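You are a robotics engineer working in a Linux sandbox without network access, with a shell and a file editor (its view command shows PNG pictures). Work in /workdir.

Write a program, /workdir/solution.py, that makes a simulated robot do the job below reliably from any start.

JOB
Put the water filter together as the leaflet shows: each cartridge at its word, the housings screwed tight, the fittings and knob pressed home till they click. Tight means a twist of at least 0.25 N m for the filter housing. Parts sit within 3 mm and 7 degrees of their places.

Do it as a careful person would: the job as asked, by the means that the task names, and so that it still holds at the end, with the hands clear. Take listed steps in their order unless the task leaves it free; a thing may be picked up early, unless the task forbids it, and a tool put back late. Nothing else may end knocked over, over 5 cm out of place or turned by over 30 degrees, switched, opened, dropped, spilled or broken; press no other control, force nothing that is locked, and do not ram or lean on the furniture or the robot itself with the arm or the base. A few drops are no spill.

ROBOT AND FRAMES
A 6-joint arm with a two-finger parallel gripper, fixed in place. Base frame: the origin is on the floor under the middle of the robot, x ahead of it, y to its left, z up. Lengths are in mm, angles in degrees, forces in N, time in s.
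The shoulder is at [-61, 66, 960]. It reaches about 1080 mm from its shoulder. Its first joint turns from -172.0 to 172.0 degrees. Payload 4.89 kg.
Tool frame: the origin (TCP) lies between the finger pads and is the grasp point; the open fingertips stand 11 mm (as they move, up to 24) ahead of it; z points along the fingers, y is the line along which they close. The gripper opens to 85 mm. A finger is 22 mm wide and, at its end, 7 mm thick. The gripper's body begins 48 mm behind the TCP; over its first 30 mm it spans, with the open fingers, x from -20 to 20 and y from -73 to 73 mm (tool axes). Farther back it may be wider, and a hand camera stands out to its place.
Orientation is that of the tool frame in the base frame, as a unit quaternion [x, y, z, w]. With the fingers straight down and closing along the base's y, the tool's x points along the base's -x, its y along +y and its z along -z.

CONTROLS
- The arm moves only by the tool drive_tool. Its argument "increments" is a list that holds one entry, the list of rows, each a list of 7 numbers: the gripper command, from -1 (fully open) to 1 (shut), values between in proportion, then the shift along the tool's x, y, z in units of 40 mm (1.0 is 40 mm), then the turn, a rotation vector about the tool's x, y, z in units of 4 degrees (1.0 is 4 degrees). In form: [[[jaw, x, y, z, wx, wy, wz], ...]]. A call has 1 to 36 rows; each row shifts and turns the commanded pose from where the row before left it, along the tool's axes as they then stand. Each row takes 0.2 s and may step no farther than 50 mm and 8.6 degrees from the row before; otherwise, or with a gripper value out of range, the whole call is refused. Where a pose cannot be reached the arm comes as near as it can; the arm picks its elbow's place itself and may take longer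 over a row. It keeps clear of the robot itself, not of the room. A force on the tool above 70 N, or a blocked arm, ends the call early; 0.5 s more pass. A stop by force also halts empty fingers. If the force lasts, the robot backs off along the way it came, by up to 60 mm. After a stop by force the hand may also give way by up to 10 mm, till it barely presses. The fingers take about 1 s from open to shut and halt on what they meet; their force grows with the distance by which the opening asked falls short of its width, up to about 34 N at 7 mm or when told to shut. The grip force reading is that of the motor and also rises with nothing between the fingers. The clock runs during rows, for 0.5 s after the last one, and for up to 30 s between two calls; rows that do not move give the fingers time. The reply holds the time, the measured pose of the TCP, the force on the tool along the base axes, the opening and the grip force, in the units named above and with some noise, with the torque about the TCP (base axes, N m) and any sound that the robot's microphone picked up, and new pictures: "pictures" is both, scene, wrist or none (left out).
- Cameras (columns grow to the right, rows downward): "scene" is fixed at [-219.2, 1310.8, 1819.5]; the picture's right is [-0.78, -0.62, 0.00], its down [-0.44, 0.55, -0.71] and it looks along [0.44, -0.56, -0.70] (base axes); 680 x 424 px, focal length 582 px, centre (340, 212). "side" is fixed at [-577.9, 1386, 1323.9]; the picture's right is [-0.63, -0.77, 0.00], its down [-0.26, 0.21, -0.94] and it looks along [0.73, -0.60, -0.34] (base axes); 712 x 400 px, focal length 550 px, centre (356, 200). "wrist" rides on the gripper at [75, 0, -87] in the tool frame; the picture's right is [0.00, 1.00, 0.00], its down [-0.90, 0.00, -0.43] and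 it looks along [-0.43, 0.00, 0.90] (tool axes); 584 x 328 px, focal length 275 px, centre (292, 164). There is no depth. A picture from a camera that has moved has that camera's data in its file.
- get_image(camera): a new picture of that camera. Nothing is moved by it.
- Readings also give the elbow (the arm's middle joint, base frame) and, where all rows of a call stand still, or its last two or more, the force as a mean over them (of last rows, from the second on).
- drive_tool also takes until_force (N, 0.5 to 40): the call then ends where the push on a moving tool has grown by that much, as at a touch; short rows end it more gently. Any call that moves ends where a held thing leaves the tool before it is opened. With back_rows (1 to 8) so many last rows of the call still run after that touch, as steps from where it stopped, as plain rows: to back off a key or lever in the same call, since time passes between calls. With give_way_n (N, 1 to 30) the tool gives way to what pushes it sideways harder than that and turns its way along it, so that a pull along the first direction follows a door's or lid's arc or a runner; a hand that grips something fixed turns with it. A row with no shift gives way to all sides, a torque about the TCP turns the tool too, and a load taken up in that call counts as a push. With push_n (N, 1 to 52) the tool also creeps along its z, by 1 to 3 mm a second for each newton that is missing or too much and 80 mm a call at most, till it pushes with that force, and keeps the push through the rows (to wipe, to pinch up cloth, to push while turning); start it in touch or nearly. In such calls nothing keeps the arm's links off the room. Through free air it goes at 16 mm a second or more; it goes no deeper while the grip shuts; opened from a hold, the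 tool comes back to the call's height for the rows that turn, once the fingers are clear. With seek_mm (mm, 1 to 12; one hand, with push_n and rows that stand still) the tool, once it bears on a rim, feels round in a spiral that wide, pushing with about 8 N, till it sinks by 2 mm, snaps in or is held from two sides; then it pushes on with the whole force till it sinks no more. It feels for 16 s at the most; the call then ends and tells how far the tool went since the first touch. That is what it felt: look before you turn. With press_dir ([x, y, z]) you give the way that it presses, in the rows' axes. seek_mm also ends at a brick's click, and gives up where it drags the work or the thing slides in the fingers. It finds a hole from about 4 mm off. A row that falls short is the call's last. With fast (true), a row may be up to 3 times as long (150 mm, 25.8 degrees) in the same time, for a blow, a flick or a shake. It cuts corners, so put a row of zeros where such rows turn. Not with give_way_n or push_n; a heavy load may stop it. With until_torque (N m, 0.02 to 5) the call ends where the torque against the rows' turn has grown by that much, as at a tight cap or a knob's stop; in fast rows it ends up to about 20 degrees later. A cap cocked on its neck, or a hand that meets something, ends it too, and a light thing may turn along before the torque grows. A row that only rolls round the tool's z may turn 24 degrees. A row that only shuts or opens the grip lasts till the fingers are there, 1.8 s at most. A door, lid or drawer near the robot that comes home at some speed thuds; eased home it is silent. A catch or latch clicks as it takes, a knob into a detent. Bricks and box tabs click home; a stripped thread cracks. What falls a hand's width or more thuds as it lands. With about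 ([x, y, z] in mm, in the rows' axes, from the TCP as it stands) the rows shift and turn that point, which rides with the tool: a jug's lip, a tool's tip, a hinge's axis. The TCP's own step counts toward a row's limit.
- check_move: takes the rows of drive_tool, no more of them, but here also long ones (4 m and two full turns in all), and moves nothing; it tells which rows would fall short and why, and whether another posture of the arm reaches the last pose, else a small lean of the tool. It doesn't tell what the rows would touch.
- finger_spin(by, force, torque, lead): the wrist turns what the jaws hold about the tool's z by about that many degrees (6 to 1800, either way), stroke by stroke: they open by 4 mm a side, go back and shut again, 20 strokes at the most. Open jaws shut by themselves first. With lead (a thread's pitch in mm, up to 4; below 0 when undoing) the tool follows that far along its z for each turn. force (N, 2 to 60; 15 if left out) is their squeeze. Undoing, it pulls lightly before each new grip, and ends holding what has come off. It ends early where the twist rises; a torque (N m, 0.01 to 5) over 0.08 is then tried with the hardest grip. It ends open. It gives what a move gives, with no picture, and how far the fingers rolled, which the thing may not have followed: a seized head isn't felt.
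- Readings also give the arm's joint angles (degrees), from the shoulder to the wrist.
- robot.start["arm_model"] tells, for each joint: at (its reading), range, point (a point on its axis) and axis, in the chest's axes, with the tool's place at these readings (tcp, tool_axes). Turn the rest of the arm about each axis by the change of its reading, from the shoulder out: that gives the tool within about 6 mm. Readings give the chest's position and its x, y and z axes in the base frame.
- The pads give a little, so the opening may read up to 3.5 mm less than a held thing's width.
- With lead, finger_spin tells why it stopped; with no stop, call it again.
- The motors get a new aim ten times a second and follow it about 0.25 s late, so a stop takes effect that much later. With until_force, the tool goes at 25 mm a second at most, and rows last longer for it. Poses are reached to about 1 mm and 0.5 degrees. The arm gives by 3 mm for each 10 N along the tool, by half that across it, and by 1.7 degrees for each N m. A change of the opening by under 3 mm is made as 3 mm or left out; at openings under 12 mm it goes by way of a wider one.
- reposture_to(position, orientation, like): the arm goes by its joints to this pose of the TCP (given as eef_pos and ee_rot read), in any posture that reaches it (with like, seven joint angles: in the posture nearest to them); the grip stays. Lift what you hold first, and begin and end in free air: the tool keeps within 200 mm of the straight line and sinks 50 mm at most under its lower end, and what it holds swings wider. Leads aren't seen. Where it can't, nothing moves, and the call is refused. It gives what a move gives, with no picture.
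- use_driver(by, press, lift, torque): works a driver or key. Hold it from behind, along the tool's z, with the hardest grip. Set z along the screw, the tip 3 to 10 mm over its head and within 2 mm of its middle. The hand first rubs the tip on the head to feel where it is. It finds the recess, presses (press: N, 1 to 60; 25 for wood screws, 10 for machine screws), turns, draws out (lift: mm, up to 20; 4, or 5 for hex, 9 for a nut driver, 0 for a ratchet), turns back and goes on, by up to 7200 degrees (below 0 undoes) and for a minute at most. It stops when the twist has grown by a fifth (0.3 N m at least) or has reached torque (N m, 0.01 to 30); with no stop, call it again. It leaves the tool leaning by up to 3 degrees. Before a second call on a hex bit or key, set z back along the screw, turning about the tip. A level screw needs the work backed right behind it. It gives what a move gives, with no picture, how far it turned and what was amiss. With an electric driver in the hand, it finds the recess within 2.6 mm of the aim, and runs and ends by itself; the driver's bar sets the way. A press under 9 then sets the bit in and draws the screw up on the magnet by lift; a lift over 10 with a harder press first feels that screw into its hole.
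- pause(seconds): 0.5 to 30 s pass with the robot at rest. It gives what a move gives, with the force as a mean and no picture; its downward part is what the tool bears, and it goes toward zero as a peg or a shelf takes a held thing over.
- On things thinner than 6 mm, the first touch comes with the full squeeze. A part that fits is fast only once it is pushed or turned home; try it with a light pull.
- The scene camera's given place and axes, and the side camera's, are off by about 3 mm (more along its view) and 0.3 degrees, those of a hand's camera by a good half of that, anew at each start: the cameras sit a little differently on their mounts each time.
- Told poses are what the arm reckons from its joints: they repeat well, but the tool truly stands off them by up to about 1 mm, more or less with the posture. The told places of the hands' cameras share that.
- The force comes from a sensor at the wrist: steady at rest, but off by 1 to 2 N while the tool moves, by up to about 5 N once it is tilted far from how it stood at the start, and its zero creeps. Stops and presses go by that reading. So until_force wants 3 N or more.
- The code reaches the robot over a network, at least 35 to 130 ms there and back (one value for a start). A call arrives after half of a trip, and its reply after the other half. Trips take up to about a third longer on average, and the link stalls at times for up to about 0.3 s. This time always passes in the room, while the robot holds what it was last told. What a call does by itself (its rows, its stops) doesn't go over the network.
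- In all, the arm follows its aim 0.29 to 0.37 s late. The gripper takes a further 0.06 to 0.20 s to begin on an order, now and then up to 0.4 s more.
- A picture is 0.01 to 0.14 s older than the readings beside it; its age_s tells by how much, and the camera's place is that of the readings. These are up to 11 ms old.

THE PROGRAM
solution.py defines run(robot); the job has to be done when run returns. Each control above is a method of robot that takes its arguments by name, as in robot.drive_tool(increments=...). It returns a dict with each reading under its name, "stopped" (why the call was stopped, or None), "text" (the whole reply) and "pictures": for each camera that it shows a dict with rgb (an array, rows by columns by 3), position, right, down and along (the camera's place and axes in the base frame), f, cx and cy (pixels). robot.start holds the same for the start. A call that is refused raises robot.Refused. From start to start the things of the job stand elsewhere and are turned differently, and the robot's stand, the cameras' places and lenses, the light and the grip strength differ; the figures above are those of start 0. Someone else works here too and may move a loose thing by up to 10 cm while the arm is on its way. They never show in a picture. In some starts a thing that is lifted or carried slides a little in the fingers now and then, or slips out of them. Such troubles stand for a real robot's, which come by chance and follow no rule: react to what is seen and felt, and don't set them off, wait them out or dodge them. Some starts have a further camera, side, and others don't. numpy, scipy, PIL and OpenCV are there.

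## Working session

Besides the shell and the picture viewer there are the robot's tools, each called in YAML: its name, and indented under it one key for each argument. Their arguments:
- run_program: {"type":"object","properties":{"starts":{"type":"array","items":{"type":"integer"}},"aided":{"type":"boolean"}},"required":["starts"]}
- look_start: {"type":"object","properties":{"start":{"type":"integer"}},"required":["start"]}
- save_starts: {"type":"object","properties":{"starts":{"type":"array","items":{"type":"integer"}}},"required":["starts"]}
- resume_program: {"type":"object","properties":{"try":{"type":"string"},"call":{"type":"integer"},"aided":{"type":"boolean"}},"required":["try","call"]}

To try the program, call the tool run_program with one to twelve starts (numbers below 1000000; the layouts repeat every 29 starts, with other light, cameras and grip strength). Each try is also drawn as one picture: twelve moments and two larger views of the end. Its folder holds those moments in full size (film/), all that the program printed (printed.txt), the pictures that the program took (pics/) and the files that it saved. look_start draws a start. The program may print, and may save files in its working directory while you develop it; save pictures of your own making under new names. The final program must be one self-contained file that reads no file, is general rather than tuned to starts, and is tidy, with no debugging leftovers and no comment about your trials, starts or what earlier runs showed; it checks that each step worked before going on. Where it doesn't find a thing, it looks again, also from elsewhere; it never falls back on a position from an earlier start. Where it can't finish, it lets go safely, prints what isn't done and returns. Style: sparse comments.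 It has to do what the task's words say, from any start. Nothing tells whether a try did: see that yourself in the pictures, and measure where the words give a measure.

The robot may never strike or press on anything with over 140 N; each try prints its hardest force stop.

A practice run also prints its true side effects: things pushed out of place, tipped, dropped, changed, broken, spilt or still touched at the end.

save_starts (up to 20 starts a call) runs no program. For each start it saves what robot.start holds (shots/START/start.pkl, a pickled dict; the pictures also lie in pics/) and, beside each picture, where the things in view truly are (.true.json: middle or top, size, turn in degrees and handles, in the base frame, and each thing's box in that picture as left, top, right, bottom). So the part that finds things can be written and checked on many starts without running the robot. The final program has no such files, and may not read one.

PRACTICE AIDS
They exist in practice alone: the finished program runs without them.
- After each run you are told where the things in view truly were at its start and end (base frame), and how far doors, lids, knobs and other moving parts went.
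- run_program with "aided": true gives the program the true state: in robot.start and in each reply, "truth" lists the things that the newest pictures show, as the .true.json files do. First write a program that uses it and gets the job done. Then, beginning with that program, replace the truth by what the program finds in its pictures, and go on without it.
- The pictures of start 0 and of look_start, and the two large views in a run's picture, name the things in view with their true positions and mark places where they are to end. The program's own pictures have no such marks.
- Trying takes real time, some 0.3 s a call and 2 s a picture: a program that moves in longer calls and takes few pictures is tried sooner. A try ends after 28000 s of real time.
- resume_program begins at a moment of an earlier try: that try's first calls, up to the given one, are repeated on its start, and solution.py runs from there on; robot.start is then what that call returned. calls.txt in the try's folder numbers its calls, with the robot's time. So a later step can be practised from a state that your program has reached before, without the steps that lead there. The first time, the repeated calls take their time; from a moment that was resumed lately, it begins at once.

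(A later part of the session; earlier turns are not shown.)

```bash
cd /workdir; cat src/d_arm.py src/f_find.py; cat dev/sg.sh; cat dev/e13.py; cat dev/dbg.py
```

```text
# ---------------------------------------------------------------- the arm

HUB, MAST, MAST_HEAD = np.array([60., 0, 960]), np.array([-90., -177]), 1425
UPPER_ARM, FOREARM, SIDESTEP, WRIST, HAND = 425, 392, 134, 100, 242
LINK_GIRTH = 62
DOWN = np.diag([-1., 1, -1])
ROW_SHIFT, ROW_TURN = 47, 8.2


class Posture:
    """The elbow-up posture for tool poses T."""

    def __init__(self, T):
        self.T = T
        self.centre = T[..., :3, 3] - HAND * T[..., :3, 2]
        w = self.centre - HUB
        rho = np.maximum(np.hypot(w[..., 0], w[..., 1]), SIDESTEP + 1)
        slew = heading(w) - np.degrees(np.arcsin(SIDESTEP / rho))
        R = turn(Z, slew)
        M = np.swapaxes(R, -1, -2) @ T[..., :3, :3] @ DOWN
        pitch = np.arctan2(M[..., 0, 2], M[..., 2, 2])
        self.angles = np.stack([slew, np.degrees(pitch), -np.degrees(np.arcsin(np.clip(M[..., 1, 2], -1, 1))),
                                np.degrees(np.arctan2(M[..., 1, 0], M[..., 1, 1]))], -1)
        self.out, self.side = R[..., 0], R[..., 1]
        self.run = np.sqrt(rho ** 2 - SIDESTEP ** 2) - WRIST * np.cos(pitch)
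        self.rise = w[..., 2] + WRIST * np.sin(pitch)
        self.span = np.hypot(self.run, self.rise)

    def links(self):
        """Points along the forearm, then along the wrist."""
        span = np.clip(self.span, 60, UPPER_ARM + FOREARM)
        lift = np.arctan2(self.rise, self.run) + np.arccos(
            np.clip((UPPER_ARM ** 2 + span ** 2 - FOREARM ** 2) / (2 * UPPER_ARM * span), -1, 1))
        elbow = HUB + UPPER_ARM * (np.cos(lift)[..., None] * self.out + np.sin(lift)[..., None] * Z)
        end = HUB + self.run[..., None] * self.out + self.rise[..., None] * Z
        knee = end + SIDESTEP * self.side
        points = [elbow + t * (end - elbow) for t in np.linspace(0, 1, 9)]
        points += [end + t * (knee - end) for t in (.33, .66, 1)]
        points += [knee + t * (self.centre - knee) for t in (-.2, .5, 1)]
        return np.stack(points + [self.centre - 20 * self.T[..., :3, 2]], -2)

    def possible(self):
        slew, pitch, yaw, roll = np.moveaxis(self.angles, -1, 0)
        parts = apply(self.T, [(0, 0, 0), (0, 0, -80), (70, 0, -100), (0, 0, -150)])
        links = self.links
        gap = np.linalg.norm(parts[..., None, :] - links[..., None, :9, :], axis=-1).min((-1, -2))
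        points = np.concatenate([links, parts], -2)
        girth = np.where(np.isin(np.arange(points.shape[-2]), range(2, 6)), 72, 92) + 150 * (points[..., 2] > MAST_HEAD)
        from_mast = (np.linalg.norm(points[..., :2] - MAST, axis=-1) - girth).min(-1)
        return ((self.span < 812) & (self.span > 190) & (self.run > 140) & (np.abs(slew) < 125) & (gap > 118)
                & (from_mast > 0) & (pitch > -100) & (pitch < 85) & (np.abs(yaw) < 68) & (np.abs(roll) < 170))


def orientation(angles):
    slew, pitch, yaw, roll = np.moveaxis(angles, -1, 0)
    return turn(Z, slew) @ turn(Y, pitch) @ turn(X, yaw) @ turn(Z, roll) @ DOWN


def between(A, B, step=ROW_SHIFT, twist=ROW_TURN, back=0):
    """Poses from after A to B. The point that lies back mm up the tool goes straight, and the
    wrist keeps within its joints' ranges."""
    a, b = Posture(A).angles, Posture(B).angles
    start, end = apply(A, -back * Z), apply(B, -back * Z)
    slight = Rotation.from_matrix(A[:3, :3].T @ B[:3, :3])
    n = 1
    while True:
        t = (np.arange(n + 1) / n)[:, None]
        if slight.magnitude() < .2 and abs(a[3] - b[3]) < 180:
            R = A[:3, :3] @ Rotation.from_rotvec(t * slight.as_rotvec()).as_matrix()
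        else:
            R = orientation(a + t * (b - a))
        poses = frame(R, start + t * (end - start) + back * R[..., 2])
        worst = max(apart(poses[:-1], poses[1:]).max() / twist,
                    np.linalg.norm(np.diff(poses[:, :3, 3], axis=0), axis=1).max() / step)
        if worst <= 1:
            return poses[1:]
        n = max(n + 1, int(n * worst))


def backed(T, distance):
    return T @ shift(0, 0, -distance)


class Arm:
    """Drives the tool through poses and keeps track of where it has been told to be."""

    def __init__(self, robot):
        self.robot, self.heard = robot, []
        self.read(robot.start)
        self.aim, self.jaws = self.pose.copy(), min(self.opening, 85)
        self.mount = inv(self.pose) @ camera_pose(robot.start['pictures']['wrist'])

    def read(self, reply):
        self.reply = reply
        self.pose = frame(Rotation.from_quat(reply['ee_rot']).as_matrix(), reply['eef_pos'])
        self.opening, self.stopped = reply['opening'], reply.get('stopped')
        self.force = np.array(reply.get('mean force', reply['ft_force']), float)
        self.moment = np.array(reply['moment'], float)
        self.heard += [line for line in reply.get('text', '').split('\n') if line.startswith('heard')]

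    def follow(self, steps, look=False, loaded=False, **options):
        """Run through steps, each a pose or an opening of the jaws. False if that was cut short."""
        rows, aims, aim = [], [], self.aim
        for step in steps:
            if np.ndim(step):
                delta, aim = inv(aim) @ step, step
            else:
                delta, self.jaws = np.eye(4), float(np.clip(step, 0, 85))
            rows.append([1 - 2 * self.jaws / 85, *(delta[:3, 3] / 40).tolist(),
                         *(Rotation.from_matrix(delta[:3, :3]).as_rotvec(degrees=True) / 4).tolist()])
            aims.append(aim)
        for first in range(0, len(rows), 36):
            last = min(first + 36, len(rows))
            shown = {'pictures': 'wrist'} if look and last == len(rows) else {}
            self.read(self.robot.drive_tool(increments=[rows[first:last]], **shown, **options))
            self.aim = aims[last - 1]
            off = inv(self.aim) @ self.pose
            lag, twist = off[:3, 3], Rotation.from_matrix(off[:3, :3]).as_rotvec()
            if self.stopped:
                self.aim = self.pose.copy()
                return False
            if loaded:
                continue
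            if np.linalg.norm(lag) > 4 or np.linalg.norm(twist) > .05:
                note('SHORT', np.round(lag, 1), self.reply['text'][:600].replace('\n', ' | '))  #dbg
                self.aim = self.pose.copy()
                return False
            self.aim = self.aim @ frame(Rotation.from_rotvec(.25 * twist).as_matrix(), .25 * lag)
        return True

    def line(self, T, step=ROW_SHIFT, **options):
        return self.follow(list(between(self.aim, T, step)), **options)

    def grip(self, width, **options):
        return self.follow([width], **options)

    def view(self):
        picture = (self.reply.get('pictures') or {}).get('wrist')
        return View(picture or self.robot.get_image(camera='wrist')['pictures']['wrist'], self.mount, self.opening)


def fit(solid, T, views, spans, others=(), prior=None, camera=False):
    """Draw the outline onto the pictures' edges. spans: how far to search (px) in each round.

    prior: a pose, a pivot and a 6 x 6 weight that hold the fit to it. With camera, the hand
    camera's mounting error is fitted too and the views are corrected for it.
    """
    for span in spans:
        pivot = T[:3, 3] if prior is None else apply(T @ inv(prior[0]), prior[1])
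        A, b = np.diag([1e-2] * 3 + [3.] * 3 + [.05] * 3 + [1e4] * 3), np.zeros(12)
        A[3:6, 3:6] += 1e7 * solid.round * np.outer(T[:3, 2], T[:3, 2])
        for view in views:
            edges = Outline(view, solid, T, others)
            if len(edges) < 3:
                continue
            miss, weight = edges.search(span)
            rate = edges.rates()
            J = np.hstack([rate, np.cross(edges.points - pivot, rate),
                           -rate @ view.R, -np.cross(edges.points - view.eye, rate) @ view.R])
            weight = weight / (1 + (3 * miss / span / edges.zoom) ** 2)
            A += J.T @ (J * weight[:, None])
            b += J.T @ (weight * miss)
        if prior is not None:
            A[:6, :6] += prior[2]
            b[:6] += prior[2] @ np.r_[prior[1] - pivot, Rotation.from_matrix(prior[0][:3, :3] @ T[:3, :3].T).as_rotvec()]
        n = 12 if camera else 6
        step = np.linalg.solve(A[:n, :n], b[:n])
        T = nudge(T, step[:6], pivot)
        for view in views if camera else ():
            view.correct(view.error @ nudge(np.eye(4), step[6:], np.zeros(3)))
    return T


def scan(solid, T, views, moves, others=()):
    """The pose, of T after each of some small moves, whose outline the views show best."""
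    score = np.zeros(len(moves))
    for view in views:
        edges = Outline(view, solid, T, others)
        if len(edges):
            score += edges.evidence(view.project(apply(moves, edges.points)).swapaxes(0, 1))[0].sum(0)
    return moves[score.argmax()] @ T


def slides(T, xs, ys=(0,), turns=(0,)):
    """Moves along the x and y axes of T, with turns about its z axis."""
    x, y, degrees = (a.ravel() for a in np.meshgrid(xs, ys, turns))
    return T @ frame(turn(Z, degrees), np.column_stack([x, y, 0 * x])) @ inv(T)


def level(T, pivot=None, slack=0.01):
    """A prior that lets a pose slide and turn on its support, and leave it by about slack (mm)."""
    firm = 1 / slack ** 2
    return T, T[:3, 3] if pivot is None else pivot, np.diag([0, 0, firm, 400 * firm, 400 * firm, 0])


def match(solid, T, view, others=(), span=1.2):
    """The share of the expected outline that the view shows, and how long that outline is."""
    edges = Outline(view, solid, T, others)
    if len(edges) < 3:
        return 0, 0
    miss, weight = edges.search(span)
    return float(np.mean(weight * (np.abs(miss) < span * edges.zoom))), len(edges)


def base_guesses(view):
    """Poses of the base at which the row of coloured ports fits a view, the best first."""
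    count, _, stats, middles = cv2.connectedComponentsWithStats((view.tones['green'] > 100).astype(np.uint8))
    spots = view.ground(middles[1:][stats[1:, cv2.CC_STAT_AREA] < 900], TABLE + 35)
    spots = spots[np.linalg.norm(spots - HUB, axis=1) < 1100]
    if not len(spots):
        return []
    R = turn(Z, np.arange(0, 360, 1.5))
    T = np.concatenate([frame(R, spots[:, None] - R @ (x, PORT_Y, 35)).reshape(-1, 4, 4) for x in (-40, 40)])
    score = 0
    for x, tone in PORTS.items():
        if tone != 'metal':
            blurred = cv2.dilate(view.tones[tone], np.ones((3, 3)))
            score = score + sample(blurred, view.project(apply(T, (x, PORT_Y, 35)))) / 7
    slab = [(x, y, DECK) for x in (-135, -43, 43, 135) for y in (-15, 20, 55)]
    score = score * sample(view.tones['white'], view.project(apply(T, slab))).mean(1)
    return [T[i] for i in np.argsort(-score)[:2] if score[i] > .35]


def find_base(views):
    best, found = .6, None
    for view in views:
        for T in base_guesses(view):
            T = fit(BASE.solid, T, [view], (5, 4, 3, 2), prior=level(T))
            share, length = match(BASE.solid, T, view, span=2)
            if share > best and length > 150:
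                best, found = share, T
    return found


# ---------------------------------------------------------------- finding things

class Thing:
    """slack: how far (mm) its height may be off; small where it rests on a known level."""

    def __init__(self, kind, T, slack=.01):
        self.kind, self.T, self.slack = kind, T, slack
        self.share, self.doubts, self.rolls, self.site, self.laid = 1, 0, 0, None, False

    @property
    def place(self):
        return apply(self.T, self.kind.middle)

    @property
    def rests(self):
        return self.slack < .1

    def meets(self, other, depth=3):
        if np.linalg.norm(self.place - other.place) > self.kind.radius + other.kind.radius:
            return False
        small, large = sorted((self, other), key=lambda thing: thing.kind.radius)
        if large.kind is LEAFLET:
            x, y, _ = apply(inv(large.T) @ small.T, small.kind.points).T
            return np.mean((np.abs(x) < 215) & (y > -3) & (y < 170)) > .3
        points = small.kind.points
        if small.T[2, 2] > .9:
            points = points[points[:, 2] > min(13, points[:, 2].max() - 1)]
        inside = large.kind.solid.distance(apply(inv(large.T) @ small.T, points))
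        return np.mean(inside < -depth) > .04 or small.kind is large.kind and np.mean(inside < 1) > .4


def screens(things, near, reach=70):
    """Those of the things that may hide a part of near."""
    def close(thing):
        gap = thing.place - near.place
        return thing is not near and np.linalg.norm(gap[:2]) < thing.kind.radius + near.kind.radius + reach
    return [(thing.kind.solid, thing.T) for thing in things if close(thing)]


def support(thing, views, others=(), span=1.3):
    """The share of a thing's outline that the views show."""
    share, length = np.array([match(thing.kind.solid, thing.T, view, others, span) for view in views]).reshape(-1, 2).T
    return share @ length / (length.sum() + 8)


def best_views(views, thing, count):
    seen = [view for view in views if view.shows(thing.place, margin=12)[0]]
    return sorted(seen, key=lambda view: np.linalg.norm((view.eye - thing.place) * [1.3, 1.3, 1]))[:count]


def settle(thing, views, others=(), reach=4):
    """The thing with its pose fitted to views in which it may be off by about reach (mm)."""
    solid = thing.kind.solid
    zoom = max(view.zoom(np.linalg.norm(view.eye - thing.place)) for view in views)
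    steps = np.linspace(-reach, reach, 2 * int(reach * zoom / 1.3) + 1)
    T = scan(solid, thing.T, views, slides(np.eye(4), steps, steps), others)
    T = fit(solid, T, views, (3.5, 3, 2.5, 2, 1.5, 1.5), others, level(T, apply(T, thing.kind.middle), thing.slack))
    return Thing(thing.kind, T, thing.slack)


def read_dial(T, view):
    """The gauge's pose T, turned so that the needle points as in the view."""
    degrees = np.arange(0, 360, 1.5)
    points = apply(T @ spin(degrees), [(r, 0, 34.6) for r in np.arange(3, 9.6, .5)])
    if T[2, 2] < .9 or not view.shows(points[::10]).all():
        return None
    return T @ spin(degrees[sample(view.colour, view.project(points))[..., 1:].sum((1, 2)).argmin()] - NEEDLE)


def find_leaflet(views, bench):
    T = bench @ shift(0, 220, 0)
    for moves in ((0,), np.arange(-75, 110, 1.5), np.arange(-7, 7, .5)), (np.arange(-150, 150, 1.5),):
        T = scan(LEAFLET.solid, T, views, slides(T, *moves))
    leaflet = settle(Thing(LEAFLET, T), views)
    return [leaflet] if support(leaflet, views) > .15 else []


def at_rest(thing, bench):
    """The thing put exactly into the one of its rests that it is near, or None."""
    T = inv(bench) @ thing.T
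    for rest in thing.kind.rests:
        if thing.kind.repeat == 0 and abs(rest[2, 2]) < .9:
            rest = rest @ spin(heading(rest[2, :3]) - heading(T[2, :3]))
        R = T[:3, :3] @ rest[:3, :3].T
        S = spin(np.degrees(np.arctan2(R[1, 0] - R[0, 1], R[0, 0] + R[1, 1]))) @ rest
        gap = apply(T, thing.kind.middle) - apply(S, thing.kind.middle)
        if abs(gap[2]) < 3.5 and apart(S, T) < np.clip(300 / thing.kind.radius, 5, 14):
            return Thing(thing.kind, bench @ moved(S, gap * [1, 1, 0]))
    return None


def tipped(thing):
    """The thing tipped to each side in turn, with its lowest point as high as it was."""
    low = apply(thing.T, thing.kind.points)[:, 2].min()
    for way, degrees in itertools.product(range(0, 360, 60), (10, 20)):
        T = nudge(thing.T, np.r_[0, 0, 0, np.radians(degrees) * turn(Z, way) @ X], thing.place)
        yield Thing(thing.kind, moved(T, (low - apply(T, thing.kind.points)[:, 2].min()) * Z), thing.slack)


def odd_rests(kind):
    """Poses in which a thing may lie on or lean against others."""
    rests = [shift(0, 0, DECK + 1)]
    for rest, (pitch, height) in itertools.product(kind.rests, ((-22, 0), (22, 0), (0, BLOCK_TOP + 4), (0, 42))):
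        T = frame(turn(Y, pitch)) @ rest
        if rest[2, 2] < .9 or not pitch or kind is SEAL:
            rests.append(moved(T, (height - apply(T, kind.points)[:, 2].min()) * Z))
    return rests


def pattern(kind, rest):
    """How a thing at rest looks from above: points, their tones, and weights for and against."""
    points = apply(rest, kind.points)
    cell = np.clip(kind.radius / 30, 1.2, 4)
    low, high = points.min(0) - 12, points.max(0) + 12
    x, y = np.meshgrid(np.arange(low[0], high[0], cell), np.arange(low[1], high[1], cell))
    eye = 1e5 * Z
    rays = unit(np.column_stack([x.ravel(), y.ravel(), 0 * x.ravel()]) - eye)
    depth, piece = (a.reshape(x.shape) for a in kind.solid.cast(apply(inv(rest), eye), rays @ rest[:3, :3]))
    tone, z = kind.solid.tone[piece], eye[2] + depth * rays[:, 2].reshape(x.shape)
    telling = (piece >= 0) & (tone != TONE['grey'])
    nearest = tuple(ndimage.distance_transform_edt(~telling, return_distances=False, return_indices=True))
    tone = np.where(telling, tone, np.bincount(tone[telling]).argmax())
    z, gap = z[nearest], cell * ndimage.distance_transform_edt(piece < 0)
    picks = [np.flatnonzero(mask) for mask in (telling, (gap > 3.5) & (gap < 8.5) | (piece >= 0) & ~telling)]
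    picks = [np.random.default_rng(0).permutation(pick)[:int(40 + kind.radius * 1.2)] for pick in picks]
    weight = np.r_[np.full(len(picks[0]), 1 / len(picks[0])), np.full(len(picks[1]), -.8 / len(picks[1]))]
    pick = np.concatenate(picks)
    return np.column_stack([x.flat[pick], y.flat[pick], z.flat[pick]]), tone.flat[pick], weight


class Chart:
    """Views laid over one another on level planes above a part of the bench."""

    def __init__(self, views, bench, low, high, cell=2.5):
        self.views, self.bench, self.low, self.cell = views, bench, np.array(low, float), cell
        self.size = tuple(((np.array(high) - self.low) / cell).astype(int))
        self.layers, self.weights = {}, {}

    def warp(self, view, image, z):
        origin = apply(self.bench, (*self.low, z)) - view.eye
        lens = np.array([[view.f, 0, view.middle[0]], [0, view.f, view.middle[1]], [0, 0, 1]])
        H = lens @ view.R.T @ np.column_stack([self.bench[:3, :2] * self.cell, origin])
        return shares(cv2.warpPerspective(image, H, self.size, flags=cv2.INTER_LINEAR | cv2.WARP_INVERSE_MAP))

    def layer(self, tone, z):
        if z not in self.weights:
            x, y = np.meshgrid(*(self.low[i] + self.cell * np.arange(self.size[i], dtype=np.float32) for i in (0, 1)))
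            eyes = [apply(inv(self.bench), view.eye).tolist() for view in self.views]
            weights = [self.warp(view, view.clear, z) / (1 + ((x - e[0]) ** 2 + (y - e[1]) ** 2) / (e[2] - z) ** 2) ** 3
                       * (e[2] > z + 40) for view, e in zip(self.views, eyes)]
            self.weights[z] = levels(np.array(weights) / (sum(weights) + .01))
        if (tone, z) not in self.layers:
            self.layers[tone, z] = sum(shares(weight) * self.warp(view, view.cues[TONES[tone]], z)
                                       for view, weight in zip(self.views, self.weights[z]))
        return self.layers[tone, z]

    def guesses(self, kind, rest, count):
        """The poses, all turns of rest, at which the chart looks most like the kind."""
        points, tones, weights = pattern(kind, rest)
        centre = apply(rest, kind.middle) * [1, 1, 0]
        repeat = kind.repeat if rest[2, 2] > .99 else 360
        turns = np.arange(0, repeat or 1, np.clip(330 / kind.radius, 3, 15))
        pad = int(np.linalg.norm((points - centre)[:, :2], axis=1).max() / self.cell) + 2
        keys = [(tone, 4 * round(z / 4)) for tone, z in zip(tones, points[:, 2])]
        padded = {key: np.pad(self.layer(*key), pad, 'edge') for key in set(keys)}
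        w, h = self.size
        best, best_turn = np.full((h, w), -1, np.float32), np.zeros((h, w))
        for degrees in turns:
            score = np.zeros((h, w), np.float32)
            cells = np.rint(apply(spin(degrees), points - centre)[:, :2] / self.cell).astype(int) + pad
            for key, (i, j), weight in zip(keys, cells, weights):
                score = cv2.scaleAdd(padded[key][j:j + h, i:i + w], weight, score)
            best_turn[score > best] = degrees
            best = np.maximum(best, score)
        peaks = np.argwhere((best == cv2.dilate(best, disc(7 / self.cell))) & (best > .08))
        peaks = peaks[np.argsort(-best[tuple(peaks.T)])[:count]]
        return [(best[j, i], self.bench @ shift(*(self.low + self.cell * np.array([i, j])), 0)
                 @ spin(best_turn[j, i]) @ shift(-centre) @ rest) for j, i in peaks]

    def find(self, kind, rests, known, count=1, tries=6, enough=.3, slack=.01):
        """Up to count things of a kind that lie clear of the known ones, the surest first."""
        guesses = sorted((guess for rest in rests for guess in self.guesses(kind, rest, 40)), key=lambda guess: -guess[0])
        tried = []
        for score, T in guesses:
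            sure = [guessed for share, guessed, _ in tried if share > .55]
            if len(sure) >= count and (score < .8 * min(sure) or len(tried) >= tries + 2 * count - 2):
                break
            thing = Thing(kind, T)
            views = best_views(self.views, thing, 4)
            if len(tried) >= tries + 2 * count + (12 if kind.radius < 35 else -2) or not views:
                continue
            if any(thing.meets(other, 6) for other in known):
                continue
            others = screens(known, thing)
            starts = [T]
            if T[2, 2] < .5 and kind.repeat == 0:
                starts.append(nudge(T, np.r_[0, 0, 0, np.pi * Z], thing.place))
            fits = [settle(Thing(kind, S, slack), views, others, max(4, kind.radius / 12)) for S in starts]
            tried.append(max(((support(thing, views, others), score, thing) for thing in fits), key=lambda t: t[0]))
        found = []
        Chart.log = [(round(a, 2), round(float(b), 2), apply(inv(self.bench), c.place).round()) for a, b, c in tried]  #dbg
        for share, score, thing in sorted(tried, key=lambda t: -t[0] - .5 * t[1]):
            if share > enough and len(found) < count and not any(thing.meets(other) for other in known + found):
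                found.append(thing)
                thing.share = share
        return found

    def filled(self, z):
        """Where no view looks through the level z onto the bare bench."""
        return np.max([self.warp(view, view.bare, z) for view in self.views], 0) < .7
#!/bin/bash
# short log with view numbers: sg.sh run start [from-pattern]
f=/workdir/runs/$1_start$2/log.txt
awk '/^view/{v=$2;next} {print v": "$0}' $f | sed -n "/${3:-.}/,\$p" | grep -v ": \(checkpoint\|base\|load\|held\|insert\|bring\|in \|feel\|stroke\|stopped${X:+\\|$X}\)" | sed -e 's/stopped in row \([0-9]*\): the force on the tool changed by as much as was asked; the commanded pose now lies on the row.s line, as far along as the tool got/F@\1/' -e "s/array(//g; s/'//g; s/  */ /g; s/\[ /[/g; s/\.[0-9]*\([],]\)/\1/g; s/, tilt,/ t/g; s/, yaw,/ y/g; s/ cartridge//" | cut -c1-${W:-130}


class Clumsy(Job):
    rng = np.random.default_rng(int(os.getcwd().split('start')[-1]) if 'start' in os.getcwd() else 0)
    dropped = []

    def bring(self, part, held, width, target):
        name = part.kind.name.split()[-1]
        if self.dropped.count(name) < 1 and self.rng.random() < CHANCE.get(name, .3):
            space, pose = self.space(part), target @ inv(held)
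            path = self.path(space, pose, width, apply(held, part.kind.solid.skin(7)))
            if path is not None and len(path) > 8:
                k = self.rng.integers(4, min(len(path) - 2, 12))
                self.dropped.append(name)
                note('LET FALL', name, k, len(path), self.local(path[k] @ held))
                self.arm.follow(path[:k] + [width + (4 if part.kind is SEAL else 14)] + path[k:k + 2])
                self.arm.line(moved(self.arm.aim, 25 * Z))
                self.arm.grip(0)
                self.carrying(part, width)
                note('STILL HELD')
        return Job.bring(self, part, held, width, target)


CHANCE = dict(seal=.45, cartridge=.55, housing=.45, link=.3)
LIMIT = 2300


def run(robot):
    job = Clumsy(robot)
    restore(job)
    try:
        job.assemble()
    except Stuck as reason:
        print('Stopped:', reason)
    job.withdraw()
    print(job.dropped, len(job.fitted))


import os, pickle, time
PICS = []
STOP_AFTER_SURVEY = False
KINDS = {k.name: k for k in [BASE, BLOCK, RACK, LEAFLET] + [k for k, _ in KIT]}
np.set_printoptions(suppress=True, precision=2, linewidth=200)
def note(*a):
    with open('log.txt', 'a') as f: print(*a, file=f)
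def delta(A, B, tool):
    p = apply(tool, 14 * Z)
    D = B @ inv(A)
    return str(np.round((apply(D, p) - p) @ tool[:3, :3], 1)) + str(np.round(Rotation.from_matrix(D[:3, :3]).as_rotvec(degrees=True) @ tool[:3, :3], 1))
def dump(job):
    sites = [s for st in job.steps for s in st]
    return dict(t=job.arm.reply['t'], error=job.error, base=job.base.T, frame=job.frame, strange=job.strange[::4, ::4].copy(), aim=job.arm.aim, jaws=job.arm.jaws,
                loose=[(t.kind.name, t.T, t.slack) for t in job.loose], fitted=[(sites.index(s), s.home) for s in job.fitted])
def load(job, d):
    sites = [s for st in job.steps for s in st]
    job.error, job.base, job.frame = d['error'], Thing(BASE, d['base']), d['frame']
    job.strange = np.kron(d['strange'], np.ones((4, 4))).astype(np.float32)
    job.loose = [Thing(KINDS[n], T, s) for n, T, s in d['loose']]
    job.fitted = [sites[i] for i, _ in d['fitted']]
    for i, h in d['fitted']: sites[i].home = h
def checkpoint(job):
    pickle.dump(dump(job), open('state%02d.pkl' % len(job.fitted), 'wb'))
    note('checkpoint', len(job.fitted), job.arm.reply['t'])
RESUME = None
def restore(job):
    if RESUME and job.arm.reply['t'] > 1:
        d = pickle.load(open(RESUME, 'rb')); load(job, d); job.arm.jaws = d['jaws']
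LIMIT = 1500
```

```bash
cd /workdir/dev; X=confirm ./sg.sh 028 224 "DONE housing" | tail -75
```

```text
230: seek link [507.79 -479.68 790]
234: admit link 0.43 False ([54, -36, 26]) t 21 y 178.1)
234: CARRY link ([54, -36, 26]) t 21 y 178.1) to ([103, -237, -0]) t 0 y -0.2) aside cost 13.4 gape 29.4 tilts [21. 0]
236: pick link short 0.3 None opening 0.0 11.4 F [0.22 -0.03 0]
236: seek link [509.69 -484.06 786]
240: admit link 0.5 False ([-50, -44, 30]) t 9 y -179.0)
240: CARRY link ([-50, -44, 30]) t 9 y -179.0) to ([-54, -42, 28]) t 0 y -180.0) seated cost 3.0 gape 59.9 tilts [7. 15]
241: seek link [612.69 -486.55 791]
245: admit link 0.45 False ([56, -37, 25]) t 16 y 179.1)
245: CARRY link ([56, -37, 25]) t 16 y 179.1) to ([103, -237, -0]) t 0 y 89.8) aside cost 19.1 gape 29.4 tilts [11. 15]
247: pick link short 0.5 None opening 0.0 11.4 F [-0.24 -0.2 0]
247: seek link [504.06 -485.15 786]
251: admit link 0.44 False ([53, -35, 29]) t 25 y -179.3)
251: CARRY link ([53, -35, 29]) t 25 y -179.3) to ([-54, -42, 28]) t 0 y 0.0) seated cost 12.7 gape 48.9 tilts [11. 15]
253: pick link short 0.5 None opening 0.0 41.9 F [-0.78 0.29 1]
253: seek link [505.86 -479.68 789]
257: admit link 0.33 False ([-58, -38, 23]) t 20 y -1.3)
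259: admit link 0.33 False ([53, -42, 24]) t 3 y 178.7)
271: admit link 0.51 False ([52. , -38, 28]) t 14 y 0.9)
271: CARRY link ([52. , -38, 28]) t 14 y 0.9) to ([-54, -42, 28]) t 0 y -180.0) seated cost 12.9 gape 48.9 tilts [3. 15]
273: pick link short 0.5 None opening 0.0 41.9 F [-0.41 0.37 0]
273: seek link [505.77 -486.89 789]
277: admit link 0.46 False ([-49, -44, 27]) t 12 y 2.3)
277: CARRY link ([-49, -44, 27]) t 12 y 2.3) to ([103, -237, -0]) t 0 y 44.8) aside cost 7.5 gape 59.9 tilts [10. 15]
279: pick link short 0.4 None opening 0.0 41.9 F [0.2 0.54 0]
279: seek link [613.21 -486.79 788]
283: admit link 0.46 False ([54, -36, 27]) t 20 y 179.6)
283: CARRY link ([54, -36, 27]) t 20 y 179.6) to ([103, -237, -0]) t 0 y 89.8) aside cost 14.6 gape 29.4 tilts [34. 30]
284: CARRY link ([61, -38, 27]) t 20 y 178.4) to ([103, -237, -0]) t 0 y 89.8) aside cost 14.6 gape 29.4 tilts [34. 30]
286: pick link short 0.7 None opening 0.0 11.4 F [-0.8 -1.32 0.5 ]
286: seek link [500.18 -482.61 787]
290: admit link 0.36 False ([-60, -38. , 22]) t 27 y -173.7)
302: admit link 0.53 False ([52, -38, 31]) t 13 y 0.6)
302: CARRY link ([52, -38, 31]) t 13 y 0.6) to ([-54, -42, 28]) t 0 y 180.0) seated cost 13.3 gape 59.9 tilts [13. 0]
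304: pick link short 0.3 None opening 0.0 41.9 F [0.03 0.1 0]
304: seek link [508.34 -484.88 792]
308: admit link 0.32 False ([-61, -44, 31]) t 9 y 0.3)
320: admit link 0.42 False ([-59, -42, 26. ]) t 12 y -2.8)
322: admit link 0.21 False ([-446, 41, 14]) t 70 y -3.3)
334: admit link 0.31 False ([-55, -35, 26]) t 21 y -177.6)
334: CARRY link ([334, -20, -0]) t 0 y 79.7) to ([-54, -42, 28]) t 0 y -0.0) seated cost 12.5 gape 48.9 tilts [15. 15]
336: pick link short 0.8 None opening 42.1 41.9 F [-0.44 -0.22 1]
340: seated link 0.53 1 [0. 1.1 0.1 -0]
341: seated link 0.46 1 [0. -0.2 0.3 -0]
341: press 34 [-0.2 -1.3 1] F@16 [0. 0.6 2] []
342: seated link 0.5 1 [0. -0.8 0.3 -1]
342: DONE link 1602.1
342: seek link None
342: SHORT [-2.5 -0.4 3] t: 1607.2 | eef_pos: [140, -721, 999] | ee_rot: [0, 0, 0, -0] | ft_force: [-0, 1, 0] | moment: [-0, -0, 0
342: travel cut t: 1607.2
342: eef_pos: [140, -721, 999]
342: ee_rot: [0, 0, 0, -0]
342: ft_force: [-0, 1, 0]
342: moment: [-0, -0, 0]
342: opening: 50.0
342: grasp_force: 0.0
342: joint angles: [-93, 46, 0, 43, 70, 91, -3]
342: elbow: [46, -306, 1255]
342: joints allow a turn about the tools z of: [180, -170]
342: chest position: [-0, -0, 960]
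342: chest axes: [[1, 0, 0], [0, 1, 0], [0, 0, 1]] [[-0. 1. 0. 140]
342: [0.95 -0. 0.32 -720]
342: [0.32 0. -0.95 1003]
342: [0. 0. 0. 1. ]] [[-0. 1. 0. 140. ]
342: [0.95 0. 0.33 -721.4 ]
342: [0.33 0. -0.95 999.1 ]
342: [0. 0. 0. 1. ]]
354: admit link 0.46 False ([51, -37, 28]) t 16 y -178.7)
354: CARRY link ([51, -37, 28]) t 16 y -178.7) to ([103, -236, -0]) t 0 y -0.2) aside cost 16.8 gape 29.4 tilts [24. 15]
356: pick link short 0.4 None opening 0.0 11.4 F [-0.82 -0.6 0]
356: seek link [506.66 -484.31 789]
360: admit link 0.7 False ([-55, -41, 32]) t 4 y -178.3)
362: admit link 0.53 False ([-52, -46, 32]) t 9 y 1.8)
374: admit link 0.51 False ([52. , -38. , 29]) t 13 y -179.2)
374: CARRY link ([52. , -38. , 29]) t 13 y -179.2) to ([103, -236, -0]) t 0 y -90.2) aside cost 20.4 gape 23.4 tilts [31. 30]
```

```bash
cd /workdir/dev; X=confirm ./sg.sh 028 224 | grep -n "DONE housing" ; X=confirm ./sg.sh 028 224 | awk '/DONE housing/{c++} c>=3' | head -45; cat vw.py; cat cv.py
```

```text
63:98: DONE housing 498.9
71:110: DONE housing 627.2
79:122: DONE housing 747.2
122: DONE housing 747.2
122: CARRY link ([223, 122, -0. ]) t 0 y 34.5) to ([102, -237, -0]) t 0 y 179.7) aside cost 9.2 gape 29.4 tilts [0. 0]
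124: pick link short 1.6 None opening 11.9 11.4 F [-0.42 0.49 0]
127: seek link [455.83 -291.48 756]
141: admit link 0.49 False ([51, -38, 29]) t 14 y 1.0)
141: CARRY link ([51, -38, 29]) t 14 y 1.0) to ([-54, -42, 28]) t 0 y 0.0) seated cost 6.0 gape 53.9 tilts [14. 0]
142: CARRY link ([53, -45, 29]) t 14 y -6.7) to ([-54, -42, 28]) t 0 y 0.0) seated cost 3.0 gape 59.9 tilts [14. 0]
144: seek link [506.83 -477.74 790]
148: admit link 0.28 False ([-54, -43, 20]) t 2 y 179.6)
150: admit link 0.46 False ([54. , -36, 27]) t 20 y 178.8)
150: CARRY link ([54. , -36, 27]) t 20 y 178.8) to ([102, -237, -0]) t 0 y 179.7) aside cost 12.7 gape 29.4 tilts [20. 0]
152: pick link short 0.6 None opening 0.0 11.4 F [0.11 0.04 0.1 ]
152: seek link [504.9 -483.15 787]
156: admit link 0.32 False ([-57, -43, 24]) t 12 y -178.1)
158: admit link 0.41 False ([-56, -42, 44]) t 26 y -175.9)
170: admit link 0.49 False ([55, -37, 26]) t 18 y 178.5)
170: CARRY link ([55, -37, 26]) t 18 y 178.5) to ([102, -237, -0]) t 0 y -0.3) aside cost 12.3 gape 29.4 tilts [16. 15]
171: seek link [508.48 -485.76 786]
175: admit link 0.42 False ([-58, -41, 27]) t 19 y 178.3)
187: admit link 0.39 False ([53, -41, 23]) t 4 y 179.4)
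189: admit link 0.43 False ([-55, -38, 28. ]) t 14 y 0.5)
189: CARRY link ([-55, -38, 28. ]) t 14 y 0.5) to ([-54, -42, 28]) t 0 y -180.0) seated cost 6.4 gape 53.9 tilts [1. 15]
191: seek link [614.16 -482.63 788]
195: admit link 0.45 False ([51, -44, 25]) t 2 y 179.7)
196: seated link 0.14 1 [0. -1. 0.1 -2]
196: press 34 [0.2 0.1 -20] None [-0.3 0.5 0] []
197: seated link 0.1 1 [0. -1. 0.1 -0]
199: seated link 0.22 2 [0.1 -1.1 0.3 -4]
199: seek link [508.7 -484.92 786]
203: admit link 0.55 False ([49, -39, 33]) t 11 y -178.0)
203: CARRY link ([49, -39, 33]) t 11 y -178.0) to ([-54, -42, 28]) t 0 y 180.0) seated cost 3.5 gape 59.9 tilts [11. 0]
204: CARRY link ([53, -44, 33]) t 11 y -177.8) to ([-54, -42, 28]) t 0 y 180.0) seated cost 3.5 gape 59.9 tilts [11. 0]
205: CARRY link ([54, -46, 33]) t 11 y 173.8) to ([-54, -42, 28]) t 0 y 180.0) seated cost 3.5 gape 59.9 tilts [11. 0]
207: seek link [505.77 -478.59 794]
211: admit link 0.42 False ([-50, -36, 25]) t 19 y -3.1)
213: admit link 0.4 False ([57, -36, 24]) t 19 y 177.3)
225: admit link 0.48 False ([52. , -38, 30. ]) t 14 y -178.8)
225: CARRY link ([52. , -38, 30. ]) t 14 y -178.8) to ([-54, -42, 28]) t 0 y 180.0) seated cost 6.0 gape 53.9 tilts [14. 0]
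226: CARRY link ([54, -45, 30. ]) t 14 y 175.3) to ([-54, -42, 28]) t 0 y 180.0) seated cost 3.1 gape 59.9 tilts [14. 0]
228: CARRY link ([53, -45, 30. ]) t 14 y 166.5) to ([-54, -42, 28]) t 0 y 180.0) seated cost 3.0 gape 59.9 tilts [14. 0]
230: seek link [507.79 -479.68 790]
234: admit link 0.43 False ([54, -36, 26]) t 21 y 178.1)
234: CARRY link ([54, -36, 26]) t 21 y 178.1) to ([103, -237, -0]) t 0 y -0.2) aside cost 13.4 gape 29.4 tilts [21. 0]
236: pick link short 0.3 None opening 0.0 11.4 F [0.22 -0.03 0]
236: seek link [509.69 -484.06 786]
from rp import *
r=Run(sys.argv[1],sys.argv[2]);k=float(sys.argv[4]);ims=[]
for i in sys.argv[5:]:
    im=cv2.resize(pic(r.files[r.map[int(i)]])['rgb'][...,::-1],None,fx=k,fy=k,interpolation=cv2.INTER_AREA if k<1 else cv2.INTER_CUBIC).copy();cv2.putText(im,i,(3,14),0,.5,(0,255,255),1);ims.append(im)
save(ims,int(sys.argv[3]))
# cv.py RUN START state "x,y,z" k w h cols idx... : crops round a base-frame point
from rp import *
r=Run(sys.argv[1],sys.argv[2],int(sys.argv[3]));p=apply(r.base,eval(sys.argv[4]));k,w,h,cols=map(int,sys.argv[5:9]);ims=[]
for i in sys.argv[9:]:
    v=r.view(int(i));im=cv2.resize(v.rgb,None,fx=k,fy=k,interpolation=cv2.INTER_CUBIC)[...,::-1];c=(v.project(p)*k).astype(int)
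    x=np.clip(c[0]-w//2,0,im.shape[1]-w);y=np.clip(c[1]-h//2,0,im.shape[0]-h);im=im[y:y+h,x:x+w].copy();cv2.putText(im,i,(3,14),0,.5,(0,255,255),1);ims.append(im)
save(ims,cols)
```

```bash
cd /workdir/dev; grep -n "view 12[2-8]" -A4 ../runs/028_start224/log.txt | cut -c1-220 | head -50; python vw.py 028 224 3 0.8 123 124 125 126 127 140
```

```text
335:view 122 [ 474. -561.  941.] 747.2
336-base 0.67 342 [-0.4 -0.6  0.4] 0.01
337-seated housing 0.63 1 [0.  0.2 0.6 0. ]
338-DONE housing 747.2
339-checkpoint 9 747.2
--
341:view 123 [ 339. -653.  883.] 753.6
342-confirm link 0.68 [-1.9 -0.9 -0. ] 2.8
343:view 124 [ 336. -653.  823.] 755.2
344-confirm link 0.67 [-0.1 -0.1 -0. ] 0.4
345-pick link short 1.6 None opening 11.9 11.4 F [-0.42  0.49  0.78]
346:view 125 [ 337. -654.  793.] 759.2
347-held 0.55 [0.6 0.  0. ][ 0.1  0.1 -0.1]
348-bring True 26 None 11.9
349:view 126 [ 456. -292.  807.] 765.4
350-load link 0.61 [0.4 0.1 0.3][0.5 0.1 0.3] slid 0.69 [3.8 0.2 0.7][ 1.1 -8.9  0.4] 
351:view 127 [ 457. -294.  870.] 771.7
352-seek link [ 455.83 -291.48  756.89]
353:view 128 [ 437. -292.  976.] 774.1
354-view 129 [ 497. -190.  973.] 775.7
355-view 130 [ 141. -720. 1003.] 784.2
356-view 131 [ 141. -501. 1003.] 786.0
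357-view 132 [ 321. -491. 1004.] 788.6
```

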